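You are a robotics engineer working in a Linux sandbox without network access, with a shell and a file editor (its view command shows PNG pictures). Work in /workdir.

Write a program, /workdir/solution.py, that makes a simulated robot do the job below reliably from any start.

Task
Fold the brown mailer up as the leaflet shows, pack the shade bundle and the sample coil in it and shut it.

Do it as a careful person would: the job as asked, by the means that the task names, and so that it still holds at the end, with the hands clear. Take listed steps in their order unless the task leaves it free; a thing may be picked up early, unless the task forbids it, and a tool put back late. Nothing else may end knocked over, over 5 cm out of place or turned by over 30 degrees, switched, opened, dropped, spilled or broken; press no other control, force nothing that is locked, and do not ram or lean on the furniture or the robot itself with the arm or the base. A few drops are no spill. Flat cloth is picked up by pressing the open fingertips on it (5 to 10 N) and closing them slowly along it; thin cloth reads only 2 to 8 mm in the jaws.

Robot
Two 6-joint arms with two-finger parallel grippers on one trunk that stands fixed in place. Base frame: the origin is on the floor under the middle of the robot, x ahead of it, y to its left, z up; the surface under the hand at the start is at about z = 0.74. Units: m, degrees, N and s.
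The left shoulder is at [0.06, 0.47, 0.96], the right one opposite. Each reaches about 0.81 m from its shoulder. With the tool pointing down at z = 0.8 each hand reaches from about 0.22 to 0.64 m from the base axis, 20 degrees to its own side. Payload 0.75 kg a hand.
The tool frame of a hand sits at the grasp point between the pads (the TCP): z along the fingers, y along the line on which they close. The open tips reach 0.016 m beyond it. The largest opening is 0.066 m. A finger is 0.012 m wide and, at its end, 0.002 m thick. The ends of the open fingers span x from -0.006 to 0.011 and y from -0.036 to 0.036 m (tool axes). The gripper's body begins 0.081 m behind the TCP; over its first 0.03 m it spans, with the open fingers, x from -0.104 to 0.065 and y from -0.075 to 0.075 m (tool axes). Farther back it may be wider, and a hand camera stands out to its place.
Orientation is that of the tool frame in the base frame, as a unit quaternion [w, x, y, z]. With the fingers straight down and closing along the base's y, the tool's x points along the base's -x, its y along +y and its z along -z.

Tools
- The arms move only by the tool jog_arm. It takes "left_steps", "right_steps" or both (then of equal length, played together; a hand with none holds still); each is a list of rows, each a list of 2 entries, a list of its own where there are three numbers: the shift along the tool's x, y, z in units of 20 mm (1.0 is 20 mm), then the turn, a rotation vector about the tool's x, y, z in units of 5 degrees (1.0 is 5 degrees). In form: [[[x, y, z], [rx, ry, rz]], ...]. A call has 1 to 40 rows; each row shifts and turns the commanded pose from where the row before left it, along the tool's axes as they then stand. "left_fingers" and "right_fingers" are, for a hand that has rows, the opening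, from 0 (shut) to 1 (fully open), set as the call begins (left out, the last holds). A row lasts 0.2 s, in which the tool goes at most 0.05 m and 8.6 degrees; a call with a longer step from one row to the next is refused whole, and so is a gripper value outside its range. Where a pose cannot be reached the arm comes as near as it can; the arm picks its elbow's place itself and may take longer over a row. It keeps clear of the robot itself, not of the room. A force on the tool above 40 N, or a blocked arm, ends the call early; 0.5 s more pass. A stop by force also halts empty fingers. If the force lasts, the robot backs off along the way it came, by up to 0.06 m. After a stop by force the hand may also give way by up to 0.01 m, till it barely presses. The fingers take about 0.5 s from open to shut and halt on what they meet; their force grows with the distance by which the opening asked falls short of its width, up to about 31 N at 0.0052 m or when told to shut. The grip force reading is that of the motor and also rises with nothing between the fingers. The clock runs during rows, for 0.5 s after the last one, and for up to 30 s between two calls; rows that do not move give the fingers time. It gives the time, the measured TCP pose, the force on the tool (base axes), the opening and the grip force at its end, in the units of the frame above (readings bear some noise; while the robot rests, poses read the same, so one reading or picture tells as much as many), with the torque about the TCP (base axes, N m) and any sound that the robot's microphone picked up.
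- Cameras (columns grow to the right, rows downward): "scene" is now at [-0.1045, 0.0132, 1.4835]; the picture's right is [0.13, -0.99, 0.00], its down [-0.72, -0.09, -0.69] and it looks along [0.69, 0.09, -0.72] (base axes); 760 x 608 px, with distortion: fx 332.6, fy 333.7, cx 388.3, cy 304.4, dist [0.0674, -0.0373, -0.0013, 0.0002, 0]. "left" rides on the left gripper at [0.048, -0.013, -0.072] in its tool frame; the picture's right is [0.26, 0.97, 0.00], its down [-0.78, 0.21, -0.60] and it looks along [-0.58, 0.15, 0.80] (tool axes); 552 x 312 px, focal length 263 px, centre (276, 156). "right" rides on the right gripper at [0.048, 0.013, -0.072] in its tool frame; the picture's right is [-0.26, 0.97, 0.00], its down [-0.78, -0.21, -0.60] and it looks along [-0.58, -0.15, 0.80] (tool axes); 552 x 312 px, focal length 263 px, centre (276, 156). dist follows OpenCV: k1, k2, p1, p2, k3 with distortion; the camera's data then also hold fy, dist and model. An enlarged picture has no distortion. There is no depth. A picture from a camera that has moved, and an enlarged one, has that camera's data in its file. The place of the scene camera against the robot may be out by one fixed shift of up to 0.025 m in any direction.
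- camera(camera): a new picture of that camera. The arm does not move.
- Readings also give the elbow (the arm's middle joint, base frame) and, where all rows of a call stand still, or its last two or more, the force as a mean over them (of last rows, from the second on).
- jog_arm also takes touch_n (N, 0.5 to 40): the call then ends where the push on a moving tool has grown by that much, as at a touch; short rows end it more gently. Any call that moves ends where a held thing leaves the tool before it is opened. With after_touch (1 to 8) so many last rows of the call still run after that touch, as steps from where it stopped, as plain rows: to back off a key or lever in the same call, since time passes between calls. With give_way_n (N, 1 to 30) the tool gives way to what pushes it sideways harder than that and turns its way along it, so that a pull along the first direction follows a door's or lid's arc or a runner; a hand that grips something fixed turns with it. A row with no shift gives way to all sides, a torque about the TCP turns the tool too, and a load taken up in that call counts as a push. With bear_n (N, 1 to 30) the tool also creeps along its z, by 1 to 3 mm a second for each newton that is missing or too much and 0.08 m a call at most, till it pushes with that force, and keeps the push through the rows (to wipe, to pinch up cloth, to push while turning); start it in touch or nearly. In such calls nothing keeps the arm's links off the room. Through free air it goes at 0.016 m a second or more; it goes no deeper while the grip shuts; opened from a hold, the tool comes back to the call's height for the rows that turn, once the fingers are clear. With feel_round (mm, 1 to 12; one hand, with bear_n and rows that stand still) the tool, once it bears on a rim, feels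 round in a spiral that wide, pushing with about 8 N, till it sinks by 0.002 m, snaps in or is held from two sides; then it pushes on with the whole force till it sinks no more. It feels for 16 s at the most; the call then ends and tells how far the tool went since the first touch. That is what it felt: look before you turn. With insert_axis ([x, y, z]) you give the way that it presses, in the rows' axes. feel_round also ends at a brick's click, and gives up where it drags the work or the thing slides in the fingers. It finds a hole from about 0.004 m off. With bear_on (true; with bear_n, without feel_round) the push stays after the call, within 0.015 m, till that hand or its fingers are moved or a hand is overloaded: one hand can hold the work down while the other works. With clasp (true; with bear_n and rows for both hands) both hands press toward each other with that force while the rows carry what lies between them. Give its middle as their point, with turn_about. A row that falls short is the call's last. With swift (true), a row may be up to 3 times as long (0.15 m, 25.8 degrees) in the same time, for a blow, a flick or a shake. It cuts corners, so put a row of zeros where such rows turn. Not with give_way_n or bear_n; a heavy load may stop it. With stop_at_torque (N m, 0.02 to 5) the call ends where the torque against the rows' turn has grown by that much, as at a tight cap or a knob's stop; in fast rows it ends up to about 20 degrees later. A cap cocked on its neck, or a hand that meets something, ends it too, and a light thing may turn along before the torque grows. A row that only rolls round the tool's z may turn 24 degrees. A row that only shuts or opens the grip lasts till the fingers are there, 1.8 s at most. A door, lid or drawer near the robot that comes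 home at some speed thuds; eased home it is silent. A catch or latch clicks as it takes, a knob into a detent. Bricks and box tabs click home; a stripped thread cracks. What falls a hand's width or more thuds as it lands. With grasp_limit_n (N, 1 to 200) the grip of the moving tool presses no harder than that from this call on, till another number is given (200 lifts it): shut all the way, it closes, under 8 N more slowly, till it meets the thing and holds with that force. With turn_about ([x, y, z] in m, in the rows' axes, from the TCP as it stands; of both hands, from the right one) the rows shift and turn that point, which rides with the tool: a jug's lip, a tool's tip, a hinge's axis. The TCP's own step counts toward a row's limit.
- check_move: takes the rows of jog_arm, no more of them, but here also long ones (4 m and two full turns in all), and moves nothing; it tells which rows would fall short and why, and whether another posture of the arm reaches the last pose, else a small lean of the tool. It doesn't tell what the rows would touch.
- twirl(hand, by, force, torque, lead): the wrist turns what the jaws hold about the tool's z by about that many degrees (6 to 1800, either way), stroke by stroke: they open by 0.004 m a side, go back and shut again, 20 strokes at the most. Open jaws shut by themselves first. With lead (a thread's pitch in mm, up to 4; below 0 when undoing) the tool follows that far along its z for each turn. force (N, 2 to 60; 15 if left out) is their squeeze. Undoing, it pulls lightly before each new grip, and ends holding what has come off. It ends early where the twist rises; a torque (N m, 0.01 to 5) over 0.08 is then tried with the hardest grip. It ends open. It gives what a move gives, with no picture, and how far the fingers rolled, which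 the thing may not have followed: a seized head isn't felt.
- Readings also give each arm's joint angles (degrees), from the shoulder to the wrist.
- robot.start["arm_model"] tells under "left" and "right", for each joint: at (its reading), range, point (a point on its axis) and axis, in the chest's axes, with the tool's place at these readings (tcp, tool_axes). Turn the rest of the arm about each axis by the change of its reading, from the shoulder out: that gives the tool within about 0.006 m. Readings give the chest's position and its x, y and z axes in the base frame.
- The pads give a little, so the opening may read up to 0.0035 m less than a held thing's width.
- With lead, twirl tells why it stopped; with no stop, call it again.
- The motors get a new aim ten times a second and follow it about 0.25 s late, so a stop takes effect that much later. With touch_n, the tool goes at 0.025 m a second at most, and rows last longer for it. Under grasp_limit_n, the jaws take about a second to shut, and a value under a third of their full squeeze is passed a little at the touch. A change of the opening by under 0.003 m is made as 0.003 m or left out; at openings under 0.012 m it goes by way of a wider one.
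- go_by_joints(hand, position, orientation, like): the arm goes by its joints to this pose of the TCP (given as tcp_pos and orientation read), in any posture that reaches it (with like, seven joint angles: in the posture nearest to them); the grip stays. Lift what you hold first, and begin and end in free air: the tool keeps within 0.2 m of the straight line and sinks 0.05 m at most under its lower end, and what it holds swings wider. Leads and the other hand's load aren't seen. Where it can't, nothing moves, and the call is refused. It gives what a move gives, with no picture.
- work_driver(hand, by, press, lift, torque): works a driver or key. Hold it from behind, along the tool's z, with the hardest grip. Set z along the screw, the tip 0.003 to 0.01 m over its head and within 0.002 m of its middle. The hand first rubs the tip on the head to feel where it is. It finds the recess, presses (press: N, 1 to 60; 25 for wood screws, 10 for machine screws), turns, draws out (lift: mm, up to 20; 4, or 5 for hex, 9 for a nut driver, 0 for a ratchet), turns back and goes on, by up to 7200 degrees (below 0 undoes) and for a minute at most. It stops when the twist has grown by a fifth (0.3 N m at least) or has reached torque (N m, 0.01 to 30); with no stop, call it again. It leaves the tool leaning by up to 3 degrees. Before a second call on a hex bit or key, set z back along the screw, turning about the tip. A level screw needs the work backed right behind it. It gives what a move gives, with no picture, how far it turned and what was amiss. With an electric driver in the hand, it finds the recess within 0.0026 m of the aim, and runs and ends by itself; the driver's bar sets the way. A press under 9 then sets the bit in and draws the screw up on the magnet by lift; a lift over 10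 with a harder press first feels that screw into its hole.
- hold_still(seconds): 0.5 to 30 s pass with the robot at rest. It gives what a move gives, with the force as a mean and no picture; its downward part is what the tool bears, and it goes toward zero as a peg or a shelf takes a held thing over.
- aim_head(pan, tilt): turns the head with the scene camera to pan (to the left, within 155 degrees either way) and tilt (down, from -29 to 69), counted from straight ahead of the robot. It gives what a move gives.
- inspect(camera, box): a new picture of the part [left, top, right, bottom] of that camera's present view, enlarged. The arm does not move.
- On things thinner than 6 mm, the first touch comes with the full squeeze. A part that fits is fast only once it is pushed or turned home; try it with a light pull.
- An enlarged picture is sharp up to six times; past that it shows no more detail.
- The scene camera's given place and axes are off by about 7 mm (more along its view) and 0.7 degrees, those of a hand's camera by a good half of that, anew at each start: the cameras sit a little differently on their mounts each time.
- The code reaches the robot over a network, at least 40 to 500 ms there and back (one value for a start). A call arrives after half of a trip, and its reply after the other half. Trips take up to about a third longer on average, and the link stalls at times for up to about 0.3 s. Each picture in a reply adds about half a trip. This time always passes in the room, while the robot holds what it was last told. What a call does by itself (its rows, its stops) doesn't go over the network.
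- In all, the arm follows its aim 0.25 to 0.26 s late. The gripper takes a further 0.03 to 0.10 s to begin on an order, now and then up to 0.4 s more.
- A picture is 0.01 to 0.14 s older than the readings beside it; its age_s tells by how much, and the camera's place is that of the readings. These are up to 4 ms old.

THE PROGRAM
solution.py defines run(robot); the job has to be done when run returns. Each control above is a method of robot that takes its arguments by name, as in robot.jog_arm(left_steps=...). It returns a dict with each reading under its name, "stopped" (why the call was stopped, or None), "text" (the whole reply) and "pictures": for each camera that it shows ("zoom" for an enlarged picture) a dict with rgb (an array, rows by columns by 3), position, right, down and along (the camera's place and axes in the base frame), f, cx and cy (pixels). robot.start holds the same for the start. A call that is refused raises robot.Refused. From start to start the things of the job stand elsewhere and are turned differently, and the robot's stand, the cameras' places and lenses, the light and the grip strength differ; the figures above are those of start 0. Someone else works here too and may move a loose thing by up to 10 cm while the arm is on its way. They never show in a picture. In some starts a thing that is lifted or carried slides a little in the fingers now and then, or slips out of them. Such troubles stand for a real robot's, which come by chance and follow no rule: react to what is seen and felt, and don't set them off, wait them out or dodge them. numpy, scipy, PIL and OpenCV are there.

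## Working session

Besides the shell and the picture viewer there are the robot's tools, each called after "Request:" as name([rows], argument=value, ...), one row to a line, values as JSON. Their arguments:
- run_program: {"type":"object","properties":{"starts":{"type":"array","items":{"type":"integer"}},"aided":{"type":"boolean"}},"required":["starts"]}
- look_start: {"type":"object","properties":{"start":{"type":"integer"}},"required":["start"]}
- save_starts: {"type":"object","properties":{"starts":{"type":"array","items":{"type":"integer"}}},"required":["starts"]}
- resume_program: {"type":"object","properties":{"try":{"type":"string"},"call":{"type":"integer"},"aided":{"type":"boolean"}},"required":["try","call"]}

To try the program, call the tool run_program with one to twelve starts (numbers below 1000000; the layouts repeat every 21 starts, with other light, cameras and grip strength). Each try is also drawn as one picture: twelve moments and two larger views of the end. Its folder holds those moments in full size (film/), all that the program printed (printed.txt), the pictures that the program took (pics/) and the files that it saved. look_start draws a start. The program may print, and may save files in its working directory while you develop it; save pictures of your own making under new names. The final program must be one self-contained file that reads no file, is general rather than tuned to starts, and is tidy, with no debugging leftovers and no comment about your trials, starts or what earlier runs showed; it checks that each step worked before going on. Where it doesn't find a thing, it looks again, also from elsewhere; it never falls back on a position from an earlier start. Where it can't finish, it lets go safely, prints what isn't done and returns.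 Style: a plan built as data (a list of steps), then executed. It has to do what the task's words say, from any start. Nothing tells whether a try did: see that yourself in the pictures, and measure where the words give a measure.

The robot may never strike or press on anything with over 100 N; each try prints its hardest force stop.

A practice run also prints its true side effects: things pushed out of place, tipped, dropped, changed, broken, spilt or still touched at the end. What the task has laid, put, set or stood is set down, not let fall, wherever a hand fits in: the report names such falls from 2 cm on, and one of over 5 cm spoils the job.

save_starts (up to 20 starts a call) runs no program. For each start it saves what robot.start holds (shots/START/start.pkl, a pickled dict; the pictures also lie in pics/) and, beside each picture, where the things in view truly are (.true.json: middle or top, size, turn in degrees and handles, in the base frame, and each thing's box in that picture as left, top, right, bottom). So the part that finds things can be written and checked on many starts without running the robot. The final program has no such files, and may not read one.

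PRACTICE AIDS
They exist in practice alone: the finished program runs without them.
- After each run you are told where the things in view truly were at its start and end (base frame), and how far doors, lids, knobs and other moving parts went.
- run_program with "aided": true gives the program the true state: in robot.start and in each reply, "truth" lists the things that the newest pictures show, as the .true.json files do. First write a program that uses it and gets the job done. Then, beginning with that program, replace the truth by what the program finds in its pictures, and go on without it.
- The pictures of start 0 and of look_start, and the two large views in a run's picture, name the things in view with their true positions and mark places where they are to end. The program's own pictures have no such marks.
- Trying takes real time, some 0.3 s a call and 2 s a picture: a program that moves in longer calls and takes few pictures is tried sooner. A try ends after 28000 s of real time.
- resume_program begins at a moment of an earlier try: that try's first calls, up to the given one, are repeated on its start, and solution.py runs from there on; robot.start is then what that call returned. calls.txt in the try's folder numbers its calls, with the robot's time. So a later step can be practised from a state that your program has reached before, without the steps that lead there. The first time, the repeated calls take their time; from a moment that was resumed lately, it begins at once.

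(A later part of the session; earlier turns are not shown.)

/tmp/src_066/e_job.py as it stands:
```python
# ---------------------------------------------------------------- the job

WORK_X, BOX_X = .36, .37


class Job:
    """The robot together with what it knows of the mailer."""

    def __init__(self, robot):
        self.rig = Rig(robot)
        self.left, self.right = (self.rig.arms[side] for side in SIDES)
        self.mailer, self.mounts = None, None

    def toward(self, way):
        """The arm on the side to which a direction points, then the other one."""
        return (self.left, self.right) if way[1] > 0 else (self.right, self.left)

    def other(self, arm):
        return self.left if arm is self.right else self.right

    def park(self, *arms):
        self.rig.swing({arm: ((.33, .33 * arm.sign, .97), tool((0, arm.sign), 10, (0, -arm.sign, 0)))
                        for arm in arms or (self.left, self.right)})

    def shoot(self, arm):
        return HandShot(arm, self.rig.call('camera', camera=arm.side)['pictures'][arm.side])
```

```bash
cd /workdir; cat src/d_see.py src/e_job.py
```

```text
# ---------------------------------------------------------------- seeing

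AXES = ('right', 'down', 'along')
CARD_TINT = np.float32([1.66, 1.37, 1])


def project(camera, points):
    d = points - camera['position']
    z = np.maximum(d @ camera['along'], .01)
    x, y = d @ camera['right'] / z, d @ camera['down'] / z
    if 'dist' in camera:
        k1, k2, p1, p2, k3 = camera['dist']
        r = np.minimum(x * x + y * y, 2.5)
        s = 1 + r * (k1 + r * (k2 + r * k3))
        x, y = x * s + 2 * p1 * x * y + p2 * (r + 2 * x * x), y * s + p1 * (r + 2 * y * y) + 2 * p2 * x * y
    return np.stack([camera['cx'] + camera['f'] * x, camera['cy'] + camera.get('fy', camera['f']) * y], -1)


def moved(camera, position, R):
    """The camera at another place, turned by R."""
    return {**camera, 'position': position, **{k: R @ camera[k] for k in AXES}}


def adjusted(camera, change):
    return moved(camera, camera['position'] + change[:3], turn(change[3:]))


def sample(image, uv):
    uv = uv.astype(np.float32)
    return cv2.remap(image, uv[..., 0], uv[..., 1], cv2.INTER_LINEAR)


def find_edges(inside, clear, points, normals, reach):
    """Strength and place of the steepest fall of the image inside along each normal, within reach pixels."""
    k = np.arange(-reach - 3, reach + 4)
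    uv = points[:, None] + normals[:, None] * k[None, :, None]
    v, ok = sample(inside, uv), sample(clear, uv) > .99
    fall = (v[:, :-6] + v[:, 1:-5] + v[:, 2:-4] - v[:, 4:-2] - v[:, 5:-1] - v[:, 6:]) / 3 * (ok[:, :-6] & ok[:, 6:])
    rows, best = np.arange(len(points)), np.argmax(fall * (1 - .4 * np.abs(k[3:-3]) / reach), 1)
    middle = np.clip(best, 1, 2 * reach - 1)
    a, b, c = (fall[rows, middle + j] for j in (-1, 0, 1))
    offset = middle - reach + np.clip((c - a) / (2 * (2 * b - a - c) + 1e-6), -1, 1)
    return fall[rows, best], points + normals * offset[:, None]


class Picture:
    """A picture with its camera, how brown it is (lit card 1, grey 0), and where neither robot nor goods hide the card."""

    def __init__(self, camera):
        rgb = cv2.GaussianBlur(camera['rgb'].astype(np.float32), (0, 0), .8) + 3
        rgb /= np.percentile(rgb.max(2), 75)
        self.camera, self.light = camera, rgb.max(2)
        lit = rgb[self.light > .7]
        grey = np.median(lit[np.argsort(lit[:, 0] / lit[:, 2])[:len(lit) // 5]], 0)
        if grey[0] > 1.25 * grey[2]:
            grey = np.median(lit, 0) / CARD_TINT
        self.red, self.green, self.blue = np.moveaxis(rgb / grey * grey.mean(), 2, 0)
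        self.card = (self.red > 1.38 * self.blue) & (self.red > 1.1 * self.green)
        brown = self.red - self.blue
        self.brown = brown / np.float32(np.percentile(brown[self.card], 80) if self.card.any() else 1)
        dark = (self.light < .58) & (self.red < 1.42 * self.blue) | (self.light < .2)
        dark = cv2.morphologyEx(dark.astype(np.uint8), cv2.MORPH_OPEN, np.ones((7, 7)))
        self.clear = 1 - cv2.dilate(dark | (self.brown < -.25), np.ones((5, 5))).astype(np.float32)


class View(Picture):
    """A scene picture, with a small copy for comparing the mailer's shape with it. The robot's stand hides its lower part."""

    def __init__(self, camera):
        super().__init__(camera)
        stand = project(camera, np.array([(.175, 1, .84), (.175, -1, .84), (0, -1, .84), (0, 1, .84)]))
        cv2.fillPoly(self.clear, [stand.astype(np.int32)], 0)
        self.small = {**camera, **{k: camera[k] / 3 for k in ('f', 'cx', 'cy')}, 'rgb': camera['rgb'][::3, ::3]}
        self.target = cv2.dilate(self.card * (1 + np.minimum(self.brown, 1)), np.ones((3, 3)))[::3, ::3].copy()
        self.weight = self.clear[::3, ::3].copy()

    def misfit(self, mailer):
        """Area in small pixels in which the picture differs from what the mailer would look like."""
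        return float(np.vdot(np.minimum((paint(mailer, self.small) - self.target) ** 2, 1), self.weight))


def rim_points(spacing):
    """For each panel its corners, points along its rim, and steps of 1 mm outward from those."""
    rims = {}
    for name, (_, _, _, outline) in PANELS.items():
        corners = np.array(outline, float)
        sign = np.sign(np.sum(corners[:, 0] * np.roll(corners[:, 1], -1) - corners[:, 1] * np.roll(corners[:, 0], -1)))
        points, outward = [], []
        for a, b in zip(corners, np.roll(corners, -1, 0)):
            n = int(round(np.linalg.norm(b - a) / spacing))
            points += [a + (b - a) * (k + .5) / n for k in range(n)]
            outward += [sign * unit([b[1] - a[1], a[0] - b[0]])] * n
        rims[name] = [np.pad(np.array(v), ((0, 0), (0, 1))) / 1e3 for v in (corners, points, outward)]
    return rims


RIMS = rim_points(5)
OWNERS = np.concatenate([[k + 1] * len(rim[1]) for k, rim in enumerate(RIMS.values())])


def rims(mailer, eye):
    """All rim points, and points 1 mm outside those, on the faces that look toward eye."""
    points, beyond = [], []
    for (corners, own, outward), (R, t) in zip(RIMS.values(), mailer.frames().values()):
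        t = t + R[:, 2] * CARD / 2 * np.sign((eye - t - R @ corners[0]) @ R[:, 2])
        points.append(own @ R.T + t)
        beyond.append((own + outward) @ R.T + t)
    return np.vstack(points), np.vstack(beyond)


def paint(mailer, camera, numbered=False):
    """The panels drawn from far to near, each with its number, or with a shade between 1 and 2 for its slope."""
    image, frames = np.zeros(camera['rgb'].shape[:2], np.float32), list(mailer.frames().values())
    corners = [rim[0] @ R.T + t for rim, (R, t) in zip(RIMS.values(), frames)]
    for k in np.argsort([-(c.max(0) + c.min(0)) @ camera['along'] for c in corners]):
        normal = frames[k][0][:, 2] * np.sign((camera['position'] - corners[k][0]) @ frames[k][0][:, 2])
        outline = np.clip(project(camera, corners[k] + normal * CARD / 2), -3e3, 3e3)
        value = k + 1. if numbered else np.interp(normal[2], (-.4, .55), (1.38, 2))
        cv2.fillPoly(image, [np.round(outline * 8).astype(np.int32)], value, shift=3)
    return image


class Edges:
    """The edges of a picture that lie within reach pixels of where rims of the mailer should show."""

    def __init__(self, mailer, picture, camera, reach):
        points, beyond = rims(mailer, camera['position'])
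        uv = project(camera, points)
        normals = project(camera, beyond) - uv
        normals /= np.linalg.norm(normals, axis=1)[:, None] + 1e-9
        probes = np.round(uv[:, None] + normals[:, None] * np.array([[-2.5], [2.5]]))
        inner, outer = sample(paint(mailer, camera), probes).T
        shown = (sample(paint(mailer, camera, True), probes)[:, 0] == OWNERS) & ((points - camera['position']) @ camera['along'] > .03)
        strength, found = find_edges(picture.brown, picture.clear, uv, normals * np.sign(inner - outer + 1e-6)[:, None], reach)
        self.good = shown & (np.abs(inner - outer) > .2) & (strength > .12)
        self.outline = shown & (np.minimum(inner, outer) == 0) & (inner != outer) & (sample(picture.clear, probes).min(1) > 0)
        self.found, self.normals = found[self.good], normals[self.good]

    def misses(self, points, camera):
        """Pixels by which the rim points miss their edges."""
        return ((project(camera, points[self.good]) - self.found) * self.normals).sum(1)


def align(state, pictures, spread, reaches, prior):
    """Fits the mailer's rims to the pictures' edges. state(x) gives the mailer and the pictures' cameras for
    unknowns x, which lie within about spread of zero. Returns x and the share of the outline that is met."""
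    def misses(z):
        mailer, cameras = state(z * spread)
        points = rims(mailer, cameras[0]['position'])[0]
        return np.concatenate([own.misses(points, camera) for own, camera in zip(edges, cameras)])
    z, unknowns = np.zeros(len(spread)), np.eye(len(spread))
    for reach in reaches:
        mailer, cameras = state(z * spread)
        edges, hold = [Edges(mailer, picture, camera, reach) for picture, camera in zip(pictures, cameras)], max(prior * reach, 3) ** 2
        r = misses(z)
        J = np.column_stack([(misses(z + step) - r) / 1e-3 for step in unknowns * 1e-3])
        for _ in range(6):
            weighted = J.T / (1 + (4 * r / reach) ** 2)
            step = -np.linalg.solve(weighted @ J + hold * unknowns, weighted @ r + hold * z)
            z, r = z + step, r + J @ step
    mailer, cameras = state(z * spread)
    edges = [Edges(mailer, picture, camera, 6) for picture, camera in zip(pictures, cameras)]
    met = np.abs(misses(z))[np.concatenate([own.outline[own.good] for own in edges])] < 2.5
    return z * spread, met.sum() / (sum(own.outline.sum() for own in edges) + 10)


def finger_rim():
    """Points on the outline of the open fingertips in tool axes, steps along it, and its sense."""
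    a, b, k = np.array([8.2, 33.2, 16.6]), np.array([-1.9, 33, 16.4]), np.linspace(.15, .85, 6)[:, None]
    ways = np.array([[-.19, -.47, 1], b - a, [-.36, .1, -1]])
    points = np.vstack([a - (1 - k) * 12 * ways[0], a + k * ways[1], b + k * 12 * ways[2]]) / 1e3
    steps = np.repeat([unit(w) / 1e3 for w in ways], 6, 0)
    return np.vstack([points * [1, -1, 1], points]), np.vstack([steps * [1, -1, 1], steps]), np.repeat([1, -1], 18)[:, None]


def finger_shift(picture, reading):
    """By how much the open fingertips seem shifted in a hand camera's picture, in tool axes."""
    points, steps, sense = finger_rim()
    dark, shift = np.clip((.75 - picture.light) / .4, 0, 1), np.zeros(3)

    def seen(change):
        return project(picture.camera, (points + change) @ reading[1].T + reading[0])
    for reach in (30, 20, 12, 8, 5, 3, 3):
        normals = (seen(shift + steps) - seen(shift))[:, ::-1] * [1, -1] * sense
        normals /= np.linalg.norm(normals, axis=1)[:, None]
        strength, found = find_edges(dark, np.ones_like(dark), seen(shift), normals, reach)
        shift = least_squares(lambda s: np.r_[((seen(s) - found) * normals).sum(1)[strength > .3], s / .01],
                              shift, loss='cauchy', f_scale=reach / 3, x_scale=.001).x
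    return shift


class HandShot:
    """A hand camera's picture with the arm's readings at that time."""

    def __init__(self, arm, camera):
        self.arm, self.picture, self.reading, self.q = arm, Picture(camera), arm.reading, arm.q

    def camera(self, bias, shift, tilt):
        """The camera's true place, given the joints' offsets and the shift and tilt of its mount."""
        (p0, R0), (p, R) = self.reading, self.arm.corrected(self.reading, self.q, bias)
        camera, change = self.picture.camera, R @ turn(tilt) @ R0.T
        return moved(camera, p + R @ TIP + change @ (camera['position'] - p0 - R0 @ (TIP + shift)), change)


def fit_hands(shots, blank):
    """Finds the flat blank's place and each arm's joint offsets and camera mount from the hands' pictures of it."""
    shift = {side: np.median([finger_shift(s.picture, s.reading) for s in shots if s.arm.side == side], 0) for side in SIDES}

    def mounts(x):
        return {side: (own[:6], shift[side], own[6:]) for side, own in zip(SIDES, x[3:].reshape(2, 9))}

    def state(x):
        return blank.plus(PLACE, x), [s.camera(*mounts(x)[s.arm.side]) for s in shots]
    spread = np.r_[.02, .02, 3, np.tile(np.radians([1, 1, 1.5, 2, 2, 3.5, .4, .4, .4]), 2)]
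    x, met = align(state, [s.picture for s in shots], spread, (60, 60, 45, 30, 20, 12, 8, 5, 4), 1)
    return blank.plus(PLACE, x), mounts(x), met


def fit_scene_camera(blank, view):
    """Finds by how much the scene camera is shifted and turned from its picture of the blank, whose place is known."""
    spread = np.r_[[.02] * 3, np.radians([.8] * 3)]
    return align(lambda x: (blank, [adjusted(view.camera, x)]), [view], spread, (60, 60, 45, 30, 20, 12, 8, 5, 4, 3), .3)


NUDGES = np.array([(.002, 0, 0, 0, 0), (0, .002, 0, 0, 0), (0, 0, 1, 0, 0), (0, 0, 0, 0, 1.5), (0, 0, 0, 2, -3)])
SIDE_WALLS = [(0, 0, 0), (15, 0, 0), (30, 5, 5), (20, 20, 20), (25, 45, 5), (50, 10, 0), (50, 30, 5), (50, 52, 0), (50, 50, 30),
              (35, 30, 45), (51, 43, 66), (65, 20, 30), (70, 45, 45), (70, 55, 85), (88, 50, 50), (88, 55, 95), (90, 79, 101), (90, 88, 91)]


def alternatives(mailer):
    """The mailer with one flap, or one chain of flaps, at other angles."""
    changes = [{'back': back, 'lid': lid} for back in range(0, 91, 10) for lid in (-40, -30, -20, -10, 0) if back + 2 * lid >= 0]
    if mailer['back'] > 70:
        changes += [{'lid': lid, 'tuck': tuck} for lid in range(-40, 91, 13) for tuck in (0, 60, 90)]
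    loose = {'front': (0, 100), 'back': (0, 100), 'lid': (-60, 90), 'tuck': (-20, 110)}
    for side in SIDES:
        changes += [dict(zip((side + ' outer', side + ' top', side + ' inner'), angles)) for angles in SIDE_WALLS]
        loose[side + ' wing'] = (-30, 110)
        if mailer[side + ' outer'] < 30:
            loose.update({f'{side} {wall} ear': (-50, 100) for wall in ('front', 'back') if mailer[wall] > 50})
    changes += [{name: angle} for name, (low, high) in loose.items() for angle in range(low, high + 1, 10)]
    return [mailer.changed(change) for change in changes]


def settle(mailer, cost, nudges=NUDGES):
    """Changes the mailer's place, back wall and lid in ever smaller steps while that lowers the cost."""
    lowest = cost(mailer)
    for size in (8, 4, 2, 1):
        for _ in range(8):
            trials = [mailer.plus(PLACE + ['back', 'lid'], step * size) for step in np.r_[nudges, -nudges]]
            costs = [cost(trial) for trial in trials]
            if min(costs) >= lowest:
                break
            mailer, lowest = trials[np.argmin(costs)], min(costs)
    return mailer


def anywhere(mailer, cost):
    """The best place for the mailer within a hand's breadth or two, at any turn."""
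    shifts = [(x, y) for x in np.arange(-.12, .13, .04) for y in np.arange(-.16, .17, .04)]
    places = [min((mailer.plus(PLACE, (*shift, yaw)) for shift in shifts), key=cost) for yaw in range(0, 360, 20)]
    return min((settle(place, cost, NUDGES[:3]) for place in sorted(places, key=cost)[:5]), key=cost)


def improve(mailer, cost):
    """Takes the best change of place or of angles, again and again."""
    for _ in range(10):
        best = min([settle(mailer, cost)] + alternatives(mailer), key=cost)
        if best is mailer:
            break
        mailer = best
    return mailer


def search(expected, before, view):
    """The state that explains the view best. It is sought far and wide unless the expected one does."""
    def cost(m):
        return view.misfit(m) + sum(min(abs(m[name] - expected[name]) * 5, 60) for name in FLAPS)
    found = improve(expected, cost)
    if lies_at(found, expected, .02, 8) and all(abs(found[name] - expected[name]) < 15 for name in FLAPS):
        return found
    starts = [before, anywhere(before, cost), anywhere(expected, cost)]
    return min([found] + [improve(start, cost) for start in starts], key=cost)


def refine(mailer, view):
    """The state fitted to the view's edges, and the share of them that it meets."""
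    spread = np.r_[.005, .005, 2, [np.clip(abs(mailer[name]) / 6, 1.5, 6) for name in FLAPS]]
    x, met = align(lambda x: (mailer.plus(PLACE + FLAPS, x), [view.camera]), [view], spread, (10, 7, 5, 3), 0)
    return mailer.plus(PLACE + FLAPS, x), met


def on_level(camera, pixels, height):
    """Where the rays through pixels of an undistorted picture meet a level plane."""
    rays = np.c_[(pixels - [camera['cx'], camera['cy']]) / camera['f'], np.ones(len(pixels))] @ [camera[k] for k in AXES]
    return camera['position'][:2] + rays[:, :2] * ((height - camera['position'][2]) / np.minimum(rays[:, 2], -.05))[:, None]


Sighting = namedtuple('Sighting', 'spot yaw whole')


def locate(picture, name, floor=TABLE):
    """Where the purple bundle or the teal coil lies on a floor, and whether all of it shows; None if it is not seen."""
    red, green, blue = picture.red + .03, picture.green + .03, picture.blue + .03
    mask = (blue > 1.35 * green) & (red > 1.13 * green) if name == 'bundle' else (green > 1.5 * red) & (green > .86 * blue)
    mask = cv2.morphologyEx(mask.astype(np.uint8), cv2.MORPH_OPEN, np.ones((3, 3)))
    good = GOODS[name]
    points = on_level(picture.camera, np.argwhere(mask)[:, ::-1], floor + good.level)
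    points = points[(np.abs(points - [.45, 0]) < [.32, .65]).all(1)]
    if len(points) < 120:
        return None
    middle = points[np.argmin(np.linalg.norm(points - np.median(points, 0), axis=1))]
    points = points[np.linalg.norm(points - middle, axis=1) < 1.15 * good.length]
    (x, y), sides, angle = cv2.minAreaRect((points * 1e3).astype(np.float32))
    whole = (np.sort(sides) / 1e3 > np.multiply(.88, (good.width, good.length))).all()
    return Sighting(np.array([x / 1e3, y / 1e3, floor]), angle + 90 * (sides[1] > sides[0]), whole)


# ---------------------------------------------------------------- the job

WORK_X, FACING = .36, Mailer(.365, 0, -90)
SURE = .5


class Job:
    """The robot together with what it knows of the mailer and the goods."""

    def __init__(self, robot):
        self.rig = Rig(robot)
        self.left, self.right = (self.rig.arms[side] for side in SIDES)
        self.mailer = self.seen = self.holder = None
        self.scene, self.scene_error, self.mounts = None, np.zeros(6), None
        self.done, self.packed = set(), set()

    def toward(self, way):
        """The arm on the side to which a direction points, then the other one."""
        return (self.left, self.right) if way[1] > 0 else (self.right, self.left)

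    def other(self, arm):
        return self.left if arm is self.right else self.right

    def expect(self, angles):
        self.mailer = self.mailer.changed(angles)

    def park(self, *arms, aside=.33):
        poses = {arm: ((.33, aside * arm.sign, .97), tool((0, arm.sign), 10, (0, -arm.sign, 0)))
                 for arm in arms or (self.left, self.right) if arm is not self.holder}
        for arm in poses:
            arm.point = TIP
        poses = {arm: pose for arm, pose in poses.items() if np.linalg.norm(arm.aim[0] - pose[0]) > .01}
        if poses:
            self.rig.swing(poses)

    def shoot(self, arm):
        return HandShot(arm, self.rig.call('camera', camera=arm.side)['pictures'][arm.side])

    def hand_picture(self, arm):
        shot = self.shoot(arm)
        shot.picture.camera = shot.camera(*self.mounts[arm.side])
        return shot.picture

    def zoom(self, middle, width):
        """An enlarged scene picture of a region that is width metres wide around a point."""
        size = np.array(self.scene['rgb'].shape[1::-1])
        half = np.minimum(self.scene['f'] * width / 2 / np.linalg.norm(middle - self.scene['position']) * np.array([1, .8]), size / 2)
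        centre = np.clip(project(adjusted(self.scene, self.scene_error), np.array(middle)), half, size - half)
        reply = self.rig.call('inspect', camera='scene', box=[int(k) for k in (*(centre - half), *(centre + half))])
        return View(adjusted(reply['pictures']['zoom'], self.scene_error))

    def look(self):
        """Measures the mailer's place and angles, and notes which goods lie in it."""
        aim = self.mailer
        for width in (.58, .85, .58):
            view = self.zoom(aim.at(0, 40, 30), width)
            found, met = refine(search(self.mailer, self.seen, view), view)
            if met > SURE and np.linalg.norm(found.at(0, 40) - aim.at(0, 40)) < .06:
                self.mailer = self.seen = found
                sightings = {name: locate(view, name, TABLE + good.floor) for name, good in GOODS.items()}
                self.packed = {name for name, seen in sightings.items() if seen and (np.abs(found.local(seen.spot)) < 60).all()}
                return
            aim = found if met > SURE else aim
            self.park(aside=.48)
        raise Trouble('the mailer is not recognised')

    def find(self, name):
        """Seeks a good with the head's camera and the hands' cameras, from two stances of the arms."""
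        for aside in (.48, .2):
            self.park(aside=aside)
            for take in (partial(self.zoom, (.42, 0, TABLE), 1.25), *(partial(self.hand_picture, arm) for arm in (self.left, self.right))):
                seen = locate(take(), name)
                if seen:
                    return seen
        raise Trouble(f'the {name} is nowhere to be seen')
```

```bash
cd /workdir; sed -n 1,300p src/f_steps.py
```

```text
# ---------------------------------------------------------------- steps

# Fingertip place, lean, tilt and camera side of the left hand for its pictures of the blank; the right hand mirrors them.
VIEWPOINTS = [((.36, .05, .88), (0, 1), 0, (-1, 0, 0)), ((.36, .02, .81), (0, 1), 10, (0, -1, 0)),
              ((.37, .04, .81), (0, 1), 10, (1, 0, 0)), ((.33, .04, .81), (0, 1), 10, (0, 1, 0)),
              ((.37, .04, .80), (0, 1), 42, (0, -1, 0)), ((.33, .12, .81), (1, 1), 30, (-1, 0, 0))]


def sight_blank(job):
    view = job.zoom((.38, 0, TABLE), .8)
    blank = anywhere(Mailer(.42, 0, 0), view.misfit)
    return blank if fit_scene_camera(blank, view)[1] > SURE else None


def find_blank(job):
    job.park()
    job.rig.anchor(job.left, job.right)
    for pan, tilt in ((0, 55), (15, 50), (-15, 50)):
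        job.rig.call('aim_head', pan=pan, tilt=tilt)
        job.scene = job.rig.call('camera', camera='scene')['pictures']['scene']
        job.mailer = sight_blank(job)
        if job.mailer:
            return


def calibrate(job):
    """Uses the flat blank as a target to find the errors of both arms and of all three cameras."""
    shots, before = [], job.mailer
    for arm in (job.left, job.right):
        mirror = np.array([1, arm.sign, 1])
        for place, lean, tilt, face in VIEWPOINTS:
            job.rig.swing({arm: (place * mirror, tool(lean * mirror[:2], tilt, face * mirror))}, {arm: 1})
            job.rig.grip({arm: 1})
            shots.append(job.shoot(arm))
        job.park(arm)
    job.mailer = sight_blank(job)
    if not (job.mailer and lies_at(job.mailer, before, .007, 2.5)):
        raise Trouble('the blank has moved')
    blank, mounts, hands_met = fit_hands(shots, before)
    error, scene_met = fit_scene_camera(blank, job.zoom(before.at(0, 60), .62))
    if min(hands_met, scene_met) < .8:
        raise Trouble('the pictures do not agree')
    job.mailer, job.seen, job.mounts, job.scene_error = blank, blank, mounts, error
    for arm in (job.left, job.right):
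        arm.planned = arm.planned + mounts[arm.side][0] - arm.bias
        arm.bias = mounts[arm.side][0]


def between(a, b, share, pivot=(0, 45), lead=2):
    """The mailer a share of the way from place a to place b, turning about a point of its own."""
    yaw = a['yaw'] + share * wrap(b['yaw'] - a['yaw'])
    place = a.at(*pivot) + min(1, lead * share) * (b.at(*pivot) - a.at(*pivot)) - turn(UP * np.radians(yaw)) @ [*pivot, 0] / 1e3
    return a.changed({'x': place[0], 'y': place[1], 'yaw': yaw})


def crosswise(mailer):
    """The nearer of the two places where the blank lies with its lid toward one arm and its front toward the other."""
    side = 1 if abs(wrap(mailer['yaw'])) <= 90 else -1
    return Mailer(WORK_X, -.045 * side, 90 - 90 * side)


def slide_blank(job):
    """Presses both shut hands on the flat blank and slides it as far toward the goal as they reach."""
    spots = np.array([(x, y, 0) for x in range(-195, 196, 15) for y in range(-85, 240, 15)
                      if abs(y) < 30 or abs(x) < 62 or abs(x) < 76 and y < 190], float)
    path = [between(job.mailer, crosswise(job.mailer), share) for share in np.linspace(0, 1, 13)]
    places = np.array([m.at(0, 0) + spots @ m.axes.T / 1e3 for m in path])
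    fine = [(places[..., 0] > .27) & (np.linalg.norm(places[..., :2] - [.06, .47 * s], axis=2) < .57)
            & (places[..., 1] * s > -.05) for s in (1, -1)]
    apart = places[:, :, None] - places[:, None]
    pairs = fine[0][:, :, None] & fine[1][:, None] & (apart[..., 1] > .12) & (np.linalg.norm(apart, axis=3) > .16)
    reach = np.cumprod(pairs, 0).sum(0)
    if reach.max() < 2:
        raise Trouble('the blank is out of reach')
    offcentre = np.linalg.norm(spots - [0, 45, 0], axis=1) ** 2
    stance = np.minimum(np.linalg.norm(apart[0], axis=2), .24) - (offcentre[:, None] + offcentre) / 1e6
    best = np.unravel_index(np.argmax(reach + 20 * stance * (reach > 1)), reach.shape)
    ways, above = {}, {}
    for arm, spot in zip((job.left, job.right), best):
        R, track = tool((0, arm.sign), 15, (0, -arm.sign, 0)), places[:reach[best], spot] + UP * .004
        drag = [(p, R, 4 * unit(p - before + 1e-6) - 10 * UP) for before, p in zip(track, track[1:])]
        arm.point, above[arm] = TIP, (track[0] + UP * .06, R)
        ways[arm] = [(track[0] + UP * .01, R), (track[0], R, -10 * UP), *drag, (track[-1] + UP * .005, R), (track[-1] + UP * .08, R)]
    job.rig.swing(above, {job.left: 0, job.right: 0})
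    job.rig.move(ways, step=.012)
    job.mailer = path[reach[best] - 1]


def press(job, arm, spot, R, force, aside=0):
    """Sets shut fingertips on a spot of the mailer, coming down aside of it, and leaves them pressing there."""
    arm.point = TIP
    job.rig.swing({arm: (spot + aside + UP * .1, R)}, {arm: 0})
    job.rig.move({arm: [(spot + aside + UP * .01, R), (spot + UP * .006, R), (spot, R), (spot, R, force)]}, step=.015)


def withdraw(job, *arms):
    """Takes the force off and draws the hands back along their fingers, then upward."""
    ways = {}
    for arm in arms:
        p, R = arm.aim
        ways[arm] = [(p, R), (p - R[:, 2] * .03, R), (p - R[:, 2] * .05 + UP * max(.02, TABLE + .09 - p[2]), R)]
    job.rig.move(ways)


def pry(job, arm, crease, length, face, top, force):
    """Presses a finger pad against a flat panel's edge and lifts it by friction until its crease takes a set."""
    R, out = tool(crease.out, 5, face), crease.out
    arm.finger(R, out, .055)
    job.rig.swing({arm: (crease.at(0, length + 12, 40), R)}, {arm: .055 / .066})
    for down in (8, 10, 12, 10):
        job.rig.move({arm: [(crease.at(0, length + 10, 10), R), (crease.at(0, length + 6), R), (crease.at(0, length + 6), R, -down * UP)]
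                      + [(crease.at(0, length), R, -z * UP - x * out) for z, x in ((down, 14), (down + 7, 7), (down, 14), (4, force))]}, .008)
        contact = np.linalg.norm(arm.tip - crease.point)
        for angles in ((1, 3, 5, 8, 12, 16, 20), range(25, top + 1, 5)):
            job.rig.move({arm: [(crease.at(t, length), crease.turned(np.clip(t - 4, 0, 17)) @ R, crease.way(t, -force, min(t, 4)))
                                for t in angles]}, .004)
            held = np.linalg.norm(arm.tip - crease.point) > contact - .004
            if not held:
                break
        job.rig.move({arm: [arm.aim, (crease.at(angles[-1], length + 28), R)]})
        if held:
            return
    raise Trouble('the edge slips off the finger')


def bend(job, arm, crease, R, radius, start, goal):
    """Pushes a wall over past upright, slowly where its ears resist, and holds it there so that the crease sets."""
    def pushed(angle, force):
        return crease.at(angle, radius, -3), R, crease.way(angle, 0, force)
    job.rig.move({arm: [pushed(t, np.interp(t, (40, 141), (2, 11))) for t in np.linspace(start, 141, 5)]}, .01, pause=2)
    force = 11
    for _ in range(14):
        if crease.angle(arm.tip) > goal:
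            break
        force += 2 * (np.linalg.norm(arm.force) < 21)
        job.rig.move({arm: [pushed(crease.angle(arm.tip) + 6, force)]}, .01)
        job.rig.call('hold_still', seconds=8)
    job.rig.call('hold_still', seconds=20)
    job.rig.move({arm: [(crease.at(t, 47, -3), R) for t in (125, 100, 66)]})


def raise_front(job):
    m = job.mailer
    holder, worker = job.toward(m.way(0, 1))
    near = -25 * holder.sign
    press(job, holder, m.at(near, 25, 3), tool(m.way(0, 1), 42, m.way(0, -1)), m.way(0, -5, -22))
    if m['front'] < 20:
        pry(job, worker, Crease(m.at(near, -51.5), m.way(0, -1)), 57.2, m.way(near, 0), 50, 15)
    crease = Crease(m.at(near, -51.5, 1.4), m.way(0, -1))
    R = tool(m.way(.35 * holder.sign, -1), 36, m.way(near, 0))
    worker.point = TIP
    job.rig.swing({worker: (crease.at(0, 90, 45), R)}, {worker: 0})
    job.rig.move({worker: [(crease.at(0, 70, 7), R), (crease.at(9, 54), R)]}, .012)
    bend(job, worker, crease, R, 47, 40, 139)
    job.rig.move({worker: [(crease.at(66, 110), R)]})
    withdraw(job, holder)
    job.expect({'front': 84})


def lift_back(job):
    """Tips the blank up by its front wall, takes the tuck flap's edge as it rises, and swings lid and back wall up by it."""
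    m = job.mailer
    worker, holder = job.toward(m.way(0, 1))
    crease, hinge, face = Crease(m.at(0, 51.5, 1.4), m.way(0, 1)), Crease(m.at(0, -51.5), m.way(0, -1)), m.way(-worker.sign, 0)

    def pinch(angle, slope, radius):
        return crease.at(angle, radius) + crease.way(slope, .0415, 0), tool(crease.out, 90 - slope, face)
    R = tool(crease.out, 42, face)
    worker.finger(R, crease.out, .04)
    pinch_front(job, holder, 0, 0)
    upright = holder.aim
    job.rig.swing({worker: (m.at(0, 310, 50), R)}, {worker: .04 / .066})
    job.rig.move({worker: [(m.at(0, 300, 25), R), (m.at(0, 275, 7), R)]})
    job.rig.move({holder: [(hinge.at(t, 38) + UP * .005, hinge.turned(t - 90) @ upright[1]) for t in (78, 65, 52, 41)]}, pause=2)
    job.rig.move({worker: [(m.at(0, 250, 8), R)]}, .01)
    job.rig.move({holder: [upright]})
    let_go(job, holder)
    press(job, holder, m.at(0, -17, 3), tool(-crease.out, 22, crease.out), m.way(0, 9, -23), m.way(0, .025))
    worker.finger(R, crease.out, .024)
    job.rig.move({worker: [(m.at(0, 248, 20), R), pinch(8, 48, 158.5)]}, .01, grip={worker: .024 / .066})
    worker.point = TIP
    job.rig.move({worker: [pinch(8, 48, 158.5)]}, .005, grip={worker: 0}, pause=3)
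    job.rig.move({worker: [pinch(a, np.interp(a, (45, 100), (50, 77)), np.interp(a, (0, 30), (158.5, 152))) for a in range(20, 101, 10)]
                  + [pinch(a, np.interp(a, (50, 100), (58, 77)), 153) for a in (85, 68, 50)]}, .015)
    job.rig.move({worker: [pinch(50, 58, 153), (m.at(0, 205, 190), worker.aim[1])]}, grip={worker: .5})
    withdraw(job, holder)
    job.expect({'front': 70, 'back': 42})


def raise_back(job):
    m = job.mailer
    worker, holder = job.toward(m.way(0, 1))
    crease = Crease(m.at(0, 51.5, 1.4), m.way(0, 1))
    press(job, holder, m.at(0, -17, 3), tool(-crease.out, 22, crease.out), m.way(0, 5, -22), m.way(0, .025))
    R = tool(crease.out, 44, -crease.out)
    job.rig.swing({worker: (m.at(0, 250, 170), R)}, {worker: 0})
    job.rig.move({worker: [(m.at(0, 240, 12), R), (m.at(0, 135, 12), R)]})
    bend(job, worker, crease, R, 52, 65, 154)
    job.rig.move({worker: [(m.at(0, 135, 15), R), (m.at(0, 245, 15), R), (m.at(0, 255, 150), R)]})
    withdraw(job, holder)
    job.expect({'back': 89, 'lid': -38, 'left back ear': -36, 'right back ear': -36})


def pinch_front(job, arm, x, lean):
    """Takes the front wall between the fingers from above, x mm from its middle, and holds it upright."""
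    m = job.mailer
    side = m.way(-arm.sign, 0)
    R, arm.point = tool(side, lean, -side), TIP
    spot = m.at(x, -51.5 - 36 * cos(m['front']), 2 + 36 * sin(m['front']))
    job.rig.swing({arm: (spot - R[:, 2] * .035 + UP * .06, R)}, {arm: .7})
    job.rig.move({arm: [(spot - R[:, 2] * .035, R), (spot, R)]}, .015)
    job.rig.grip({arm: 0})
    job.rig.move({arm: [(m.at(x, -51.5, 38), R)]})


def let_go(job, arm):
    job.rig.move({arm: [arm.aim]}, grip={arm: .5}, pause=2)
    withdraw(job, arm)


def carry_box(job, arm, goal):
    m, (p, R) = job.mailer, arm.aim
    path = [between(m, goal, share, (0, 0), 1) for share in np.linspace(0, 1, 7)]
    way = [(k.at(*m.local(p)) + UP * .004, k.axes @ m.axes.T @ R) for k in path]
    job.rig.move({arm: way + [(way[-1][0] - UP * .004, way[-1][1])]}, .015)
    job.mailer = path[-1].changed({'front': max(m['front'], 84)})


def face_robot(job):
    arm = job.toward(job.mailer.way(0, -1))[0]
    pinch_front(job, arm, 28 * arm.sign, 0)
    carry_box(job, arm, FACING)
    let_go(job, arm)


def hands_off(job):
    if job.holder:
        arm, job.holder = job.holder, None
        let_go(job, arm)
        job.park(arm)
        job.look()


def hold_box(job, arm):
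    """Has the arm hold the mailer down by its front wall, if it does not do so yet."""
    if job.holder is not arm:
        hands_off(job)
        pinch_front(job, arm, -42 * arm.sign, 33)
        if not lies_at(job.mailer, FACING, .005, 2):
            carry_box(job, arm, FACING)
        bear_down(job, arm)
        job.holder = arm
        job.expect({'front': 89})
        job.look()


def bear_down(job, arm):
    p, R = arm.aim
    job.rig.move({arm: [(p, R, -14 * UP), (p + job.mailer.way(0, -.002), R, job.mailer.way(0, -2, -14))]})


def fold_ear(job, arm, wall):
    """Sweeps an ear inward past square. The finger comes back close to the crease, where it clears the other ear."""
    hold_box(job, job.other(arm))
    m, s, ear = job.mailer, -arm.sign, f'{arm.side} {wall} ear'
    y, slope = (-1, 86) if wall == 'front' else (1, 89)
    crease, side = Crease(m.at(90 * s, 51.5 * y, 1.4), m.way(0, y)), m.way(s, 0)

    def at(angle, radius, force=0):
        lean = side * cos(angle / 10) - m.way(0, max(y, -.5)) * sin(angle / 10)
        R = tool(lean, np.interp(angle, (-40, 30), (50, 44)), m.way(0, np.clip(angle / 200, 0, .6) * (y > 0)) - lean)
        p = crease.at(slope, np.interp(angle, (-40, 0, 60), (28, 22, 15)), radius * sin(angle)) + side * radius * cos(angle) / 1e3
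        return p, R, force * (crease.way(slope, 0, cos(angle)) - side * sin(angle))
    arm.point = TIP
    p, R, _ = at(m[ear] - 35, 43)
    job.rig.swing({arm: (p + side * .06 + UP * .06, R)}, {arm: 0})
    job.rig.move({arm: [(p + side * .05, R), (p, R)]})
    job.rig.move({arm: [at(t, 37, np.clip(t / 60, 0, 2.5)) for t in np.linspace(m[ear], 152, 7)]}, .01, pause=15)
    p, R, _ = at(65, 27)
    job.rig.move({arm: [at(125, 29), at(95, 27), (p, R), (p + side * .06 + UP * .02, R)]})
    job.expect({ear: 90})


def right_back(job):
    """Nudges the back wall upright from behind, on a side whose wall still lies flat."""
    arm = job.right if job.mailer['right outer'] < 20 else job.left
    hold_box(job, job.other(arm))
    m, s = job.mailer, -arm.sign
    R, arm.point = tool(m.way(s, 0), 48, m.way(-s, 0)), TIP
    job.rig.swing({arm: (m.at(200 * s, 70, 70), R)}, {arm: 0})
    job.rig.move({arm: [(m.at(160 * s, 76, 22), R), (m.at(81 * s, 73, 21), R), (m.at(81 * s, 60, 21), R),
                        (m.at(81 * s, 57, 21), R, m.way(-3 * s, -6))]}, .015, pause=20)
    job.rig.move({arm: [(m.at(83 * s, 64, 21), R), (m.at(160 * s, 66, 22), R), (m.at(190 * s, 50, 70), R)]})
    job.done.add('nudged')
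    job.expect({'back': max(m['back'], 87)})


def lift_side(job, arm):
    """Tips the mailer up by its front wall so that the other hand's fingertips get under the flat side wall."""
    m, s, holder = job.mailer, -arm.sign, job.other(arm)
```

```bash
cd /workdir; sed -n 300,600p src/f_steps.py
```

```text
    m, s, holder = job.mailer, -arm.sign, job.other(arm)
    R, arm.point, grasp, before = tool(m.way(s, 0), 42, m.way(0, -1)), TIP, holder.aim, holder.tip
    job.rig.swing({arm: (m.at(238 * s, -12, 70), R)}, {arm: 0})
    job.rig.move({arm: [(m.at(238 * s, -12, 7), R)], holder: [(grasp[0] + UP * .036, grasp[1])]})
    job.rig.move({arm: [(m.at(210 * s, -12, 7), R)]}, .01)
    job.rig.move({arm: [(m.at(204 * s, -6, 16), R)], holder: [grasp]})
    bear_down(job, holder)
    job.mailer = m.plus('xy', holder.tip - before)


def roll_side(job, arm):
    """Raises the side wall, rolls it over the ears with one finger on either side, and wipes its tab into the slot."""
    hold_box(job, job.other(arm))
    job.done.discard('nudged')
    s, job.rig.heard = -arm.sign, ''
    outer, rolled = job.mailer[arm.side + ' outer'], job.mailer[arm.side + ' top'] + job.mailer[arm.side + ' inner']
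    flat = job.mailer.on(arm.side + ' inner', 215 * s, 0)[2] < TABLE + .025 and rolled < 50
    if flat:
        lift_side(job, arm)
    m = job.mailer
    crease, face = Crease(m.at(93.3 * s, -3, 1.4), m.way(s, 0)), m.way(0, -1)

    def spot(outer, rolled, along):
        return crease.at(outer, 59) + crease.way(outer + rolled / 2, .0068, 0) + crease.way(outer + rolled, along, -3) / 1e3

    def hand(lean):
        return turn(np.cross(UP, face) * np.radians(10 - max(lean, 0) / 4.2)) @ tool(crease.out, lean, face)
    stages = [(60, 38, 24, 42), (72, 44, 48, 42), (84, 52, 64, 40), (90, 66, 64, 35), (90, 84, 64, 28), (90, 103, 58, 18),
              (90, 122, 48, 8), (90, 140, 39, 0)]
    if outer + rolled > 235:
        stages = []
        arm.finger(hand(-4), crease.out, .039)
        job.rig.swing({arm: (m.at(100 * s, -3, 85), hand(-4))}, {arm: .6})
    elif outer + rolled > 130:
        stages = stages[4:]
        arm.finger(hand(38), crease.out, .064)
        job.rig.swing({arm: (crease.at(outer, 85, -25) + UP * .05, hand(38))}, {arm: .97})
        job.rig.move({arm: [(crease.at(outer, 70, -22), hand(38)), (crease.at(outer, 48, -5), hand(38)), (crease.at(80, 46, -2), hand(33))]})
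    else:
        if not flat:
            arm.point, under = TIP, spot(outer, rolled, 57) - crease.way(73, .015, 0)
            job.rig.swing({arm: (under + crease.out * .04 + UP * .04, hand(42))}, {arm: 0})
            job.rig.move({arm: [(under + crease.out * .03, hand(42)), (under, hand(42))]})
        job.rig.move({arm: [(spot(a, b, 57) - crease.way(73, .015, 0), hand(42), crease.way(a + b, 0, 1.5))
                            for a, b in ((20, 20), (35, 28), (45, 32)) if a + b > min(outer + rolled, 70)]}, .012)
    for outer, rolled, gap, lean in stages:
        arm.finger(hand(lean), -crease.out, gap / 1e3)
        p = spot(outer, rolled, np.interp(rolled, (66, 103), (35, 40)))
        job.rig.move({arm: [(p, hand(lean), crease.way(outer + rolled, 0, 2.5))]}, .012, grip={arm: gap / 66})
    for gap, z in ((35, 19), (31, 10), (20, 10), (9, 12)):
        arm.finger(hand(-4), crease.out, gap / 1e3)
        job.rig.move({arm: [(m.at(95.5 * s, -3, z), hand(-4))]}, .012, grip={arm: gap / 66 if gap > 10 else 0}, pause=2)
    job.rig.grip({arm: 0}, 11)
    height = arm.tip[2]
    for force in range(12, 41, 4):
        job.rig.move({arm: [(*arm.aim, -force * UP)]}, pause=1)
        if 'click' in job.rig.heard or arm.tip[2] < height - .005 or np.linalg.norm(arm.force) > 26:
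            break
    job.rig.move({arm: [(arm.aim[0] - UP * .003, arm.aim[1])]})
    job.rig.grip({arm: .17})
    let_go(job, arm)
    job.done.add(f'rolled {arm.side}')
    job.expect({f'{arm.side} {panel}': angle for panel, angle in
                (('outer', 90), ('top', 79), ('inner', 101), ('front ear', 90), ('back ear', 90))})


def seat_side(job, arm):
    """Presses the top of the rolled side wall until its tab clicks home in the slot."""
    hold_box(job, job.other(arm))
    m, s = job.mailer, -arm.sign
    R, arm.point = tool(m.way(s, 0), 3, m.way(-s, 0)), TIP
    job.rig.swing({arm: (m.at(87 * s, 0, 110), R)}, {arm: 0})
    job.rig.move({arm: [(m.at(87 * s, 0, 68), R), (m.at(87 * s, 0, 62), R), (m.at(87 * s, 0, 62), R, -26 * UP)]}, pause=4)
    withdraw(job, arm)
    job.done.remove(f'rolled {arm.side}')
    if 'click' not in job.rig.heard:
        raise Trouble('the tab did not click')
    job.done.add(f'locked {arm.side}')
    job.expect({arm.side + ' top': 88, arm.side + ' inner': 91})


def grasp_axes(arm, spot, faces):
    """The most upright tool axes with which the arm reaches a spot, the camera side toward one of faces."""
    for tilt in range(0, 31, 3):
        options = []
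        for face in faces:
            R = tool(arm.chain.points[0] - spot, tilt, face)
            q = arm.chain.posture(spot - R @ TIP - UP * .02, R)
            if q is not None:
                options.append((abs(q[5]), R))
        if options:
            return min(options, key=lambda option: option[0])[1]
    raise Trouble(f'the {arm.side} arm cannot reach its place')


def pick_up(job, name, seen):
    """Grasps the bundle or the coil, after a close look at it, and lifts it just off the table."""
    arm = job.toward(seen.spot)[0]
    for _ in range(4):
        aimed, way = seen, np.array([cos(seen.yaw), sin(seen.yaw), 0])
        R, arm.point = grasp_axes(arm, seen.spot + UP * .007, (way, -way) if name == 'bundle' else ((0, -arm.sign, 0), (-1, 0, 0))), TIP
        job.rig.swing({arm: (seen.spot + UP * .107 + R[:, 0] * .03, R)}, {arm: 1})
        seen = locate(job.hand_picture(arm), name)
        if not seen or seen.whole and np.linalg.norm(seen.spot - aimed.spot) < .025:
            break
    if not (seen and seen.whole):
        raise Trouble(f'the {name} is not where it was seen')
    if name == 'bundle':
        R = turn(UP * np.radians(wrap(seen.yaw - aimed.yaw, 180))) @ R
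    job.rig.move({arm: [(seen.spot + UP * .037, R), (seen.spot + UP * .007, R)]}, .015)
    job.rig.grip({arm: 0}, 14)
    job.rig.carrier = arm
    job.rig.move({arm: [(seen.spot + UP * .019, R)]})
    if abs(arm.gap + .002 - GOODS[name].width) > .005:
        raise Trouble(f'the {name} is not between the fingers')
    return arm


def set_down(job, arm, floor, R):
    job.rig.move({arm: [(floor + UP * .015, R)]})
    job.rig.move({arm: [(floor + UP * .007, R, -2 * UP)]}, .005)
    job.rig.carrier = None
    job.rig.grip({arm: min(1, (arm.gap + .006) / .066)})


def room_at(mailer, places):
    """How far each place is from where the blank and the hands will sweep."""
    swept = np.vstack([rims(between(mailer, crosswise(mailer), share), UP * 2)[0][::3, :2] for share in np.linspace(0, 1, 13)])
    offset = np.abs(places - [WORK_X, 0])
    return np.min([np.linalg.norm(places[:, None] - swept, axis=2).min(1) - .01, np.linalg.norm(offset, axis=1) - .26,
                   np.max(offset - [.09, .39], 1)], 0)


def make_room(job, name):
    """Notes that a good lies out of the way, or else moves it to the nearest place that does."""
    seen = job.find(name)
    places = np.array([seen.spot[:2]] + [(x, np.copysign(y, seen.spot[1])) for x in np.arange(.48, .57, .01) for y in np.arange(.28, .41, .01)])
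    room = room_at(job.mailer, places) - GOODS[name].length / 2 - .004
    if room[0] > min(0, room.max() - .015):
        job.done.add('room for ' + name)
        return
    floor = np.r_[places[np.argmax(np.minimum(room, .02) - .02 * np.linalg.norm(places - places[0], axis=1))], TABLE]
    arm = pick_up(job, name, seen)
    R = arm.aim[1]
    set_down(job, arm, floor, R)
    job.rig.move({arm: [(floor + UP * .067, R)]})


def pack(job, name):
    hands_off(job)
    arm, m = pick_up(job, name, job.find(name)), job.mailer
    R = tool(m.way(0, -1), 4, m.way(arm.sign, 0))
    job.rig.swing({arm: (m.at(-260 * arm.sign, -20, 22), R)})
    job.rig.move({arm: [(m.at(-190 * arm.sign, -15, 24), R), (m.at(-180 * arm.sign, -15, 86), R), (m.at(0, -5, 86), R), (m.at(0, 1, 75), R)]})
    set_down(job, arm, m.at(0, 1) + UP * GOODS[name].floor, R)
    job.rig.move({arm: [(m.at(0, 0, 75), R), (m.at(0, -25, 130), R), (m.at(-200 * arm.sign, -40, 150), R)]})


def fold_tuck(job, arm):
    """Takes the tuck flap by its side edge and rolls it over."""
    hold_box(job, job.other(arm))
    s = -arm.sign

    def hold(lid, tuck, x=50):
        m = job.mailer.changed({'lid': lid, 'tuck': tuck})
        return m.on('tuck', x * s, 238), pointing(m.along('tuck', -s, -.1), m.along('tuck', 0, 1))
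    lid, tuck, arm.point = job.mailer['lid'], job.mailer['tuck'], TIP
    job.rig.swing({arm: hold(lid, tuck, 150)}, {arm: .7})
    job.rig.move({arm: [hold(lid, tuck)]})
    job.rig.grip({arm: 0})
    job.rig.move({arm: [hold(lid + t / 20, t) for t in range(15, 121, 15)]}, pause=25)
    job.rig.move({arm: [hold(lid + t / 20, t) for t in (90, 62)]})
    job.rig.move({arm: [arm.aim, hold(lid + 3, 62, 150)]}, grip={arm: .3}, pause=1)
    job.expect({'tuck': 62})


def fold_wing(job, arm):
    """Takes a wing by its corner and rolls it over."""
    hold_box(job, job.other(arm))
    s, wing, arm.point = -arm.sign, arm.side + ' wing', TIP

    def hold(angle, depth=0):
        m = job.mailer.changed({wing: angle})
        R = pointing(m.along(wing, -s, -.68), m.along(wing, 0, -1))
        return m.on(wing, 112 * s, 162) + R[:, 2] * depth, R
    start = job.mailer[wing]
    job.rig.swing({arm: hold(start, -.06)}, {arm: .7})
    job.rig.move({arm: [hold(start)]})
    job.rig.grip({arm: 0})
    job.rig.move({arm: [hold(t) for t in np.linspace(start, 113, 9)]}, pause=15)
    job.rig.move({arm: [hold(t) for t in (100, 80, 62)]})
    job.rig.move({arm: [hold(62), hold(62, -.05)]}, grip={arm: .3}, pause=1)
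    job.expect({wing: 62})


def crease_wing(job, arm):
    """Squeezes a wing flat against the lid, so that it springs back no farther than upright."""
    hold_box(job, job.other(arm))
    m, s = job.mailer, -arm.sign
    R, arm.point = pointing(m.along('lid', -s, -.45), m.along('lid', 0, -1)), TIP

    def spot(x, z=3):
        return m.on('lid', x * s, 162 + .45 * (x - 45), z)
    job.rig.swing({arm: (spot(150), R)}, {arm: .85})
    job.rig.move({arm: [(spot(100, 4) - m.along('lid', 0, .015), R), (spot(70, 4), R, m.way(-1.5 * s, 0)), (spot(47), R, m.way(-s, 0))]}, .012)
    job.rig.move({arm: [(spot(47), R)]}, grip={arm: 0}, pause=5)
    job.rig.call('hold_still', seconds=2.5)
    job.rig.grip({arm: .85})
    job.rig.move({arm: [(spot(70), R), (spot(150), R)]})
    job.expect({arm.side + ' wing': 95})


def shut_lid(job, arm):
    """Draws the lid down with one finger while the other turns the tuck flap in behind the front wall."""
    hands_off(job)
    m, s = job.mailer, -arm.sign
    holder = job.other(arm)
    press(job, holder, m.at(-87.5 * s, 18, 62), tool(m.way(-s, 0), 42, m.way(0, -1)), m.way(3 * s, 0, -20))

    def hand(tilt):
        return turn(m.way(1, 0) * np.radians(tilt)) @ tool(m.way(s, 0), 15, m.way(s, 0))

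    def on_lid(lid, depth, back=0):
        return m.changed({'lid': lid}).on('lid', 0, 210 - depth, -1.4 - back)

    def behind(lid, back=0):
        return on_lid(lid, 0) + m.way(0, 1 + back, -17) / 1e3, hand(0)

    def drawn(lid):
        return on_lid(lid, 16), hand(min(0, 5 - lid / 4)), m.changed({'lid': lid}).along('lid', 0, 0, 2)

    def straddle(lid, tuck):
        far, k = on_lid(lid, 36), m.changed({'lid': lid, 'tuck': tuck})
        _, y, z = (far - k.on('tuck', 0, 246, -1.4)) @ m.axes
        R, gap = hand(np.degrees(np.arctan2(z, y))), min(np.hypot(y, z), .066)
        arm.finger(R, m.way(0, 1), gap)
        job.rig.move({arm: [(far, R, m.way(0, (tuck - 70) / 40, -2.5))]}, .01, grip={arm: gap / .066})
    start = m['lid']
    p, R = behind(start, 14)
    arm.finger(R, m.way(0, 1), .066)
    job.rig.swing({arm: (p + UP * .08 + m.way(.03 * s, 0), tool(m.way(s, 0), 30, m.way(s, 0)))}, {arm: 1})
    for way in ([(p, R), *[behind(t) for t in np.linspace(start, start / 2, 3)]], [behind(start / 4), behind(0)],
                [drawn(10), drawn(20)], [drawn(30), drawn(40), drawn(50), (on_lid(50, 28), hand(-8), -3 * UP)]):
        job.rig.move({arm: way}, .012)
        if holder.tip[2] < TABLE + .056:
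            raise Trouble('the holding hand slipped off the side wall')
    for lid, tuck in ((50, 66), (50, 80), (50, 94), (50, 106), (52, 118), (60, 118), (68, 117)):
        straddle(lid, tuck)
    R = hand(0)
    job.rig.move({arm: [(on_lid(72, 36), hand(18), -5 * UP), (on_lid(76, 36), R, -6 * UP)]}, .01)
    arm.finger(R, m.way(0, 1), .06)
    job.rig.move({arm: [(on_lid(78, 30), R, -6 * UP)]}, .01, grip={arm: .06 / .066})
    job.rig.move({arm: [(on_lid(84, 30), R, -8 * UP), (on_lid(90, 30), R, -12 * UP), (on_lid(92, 30), R, -20 * UP)]}, .005, pause=5)
    job.rig.call('hold_still', seconds=10)
    withdraw(job, job.left, job.right)
    job.expect({'lid': 90, 'tuck': 90})


def lower_load(job):
    """Lowers what a hand still carries until it rests on something."""
    arm, job.rig.carrier = job.rig.carrier, None
    p, R = arm.aim
    while arm.gap > .012 and p[2] > TABLE + .011 and arm.tip[2] < p[2] + .004:
        p = p - UP * .004
        job.rig.move({arm: [(p, R)]})


def recover(job):
    """Opens the fingers and draws the hands clear of the mailer, the holding one last."""
    if job.rig.carrier:
        lower_load(job)
    for arm in sorted((job.left, job.right), key=lambda arm: arm is job.holder):
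        if arm.aim[0][2] < TABLE + .22:
            job.rig.move({arm: [arm.aim]}, grip={arm: np.clip(arm.gap / .066 + .25, 0, 1)}, pause=2)
            withdraw(job, arm)
        job.rig.anchor(arm)
    job.holder = None
    review(job)


def review(job):
    job.park()
    if job.mounts:
        job.look()
```

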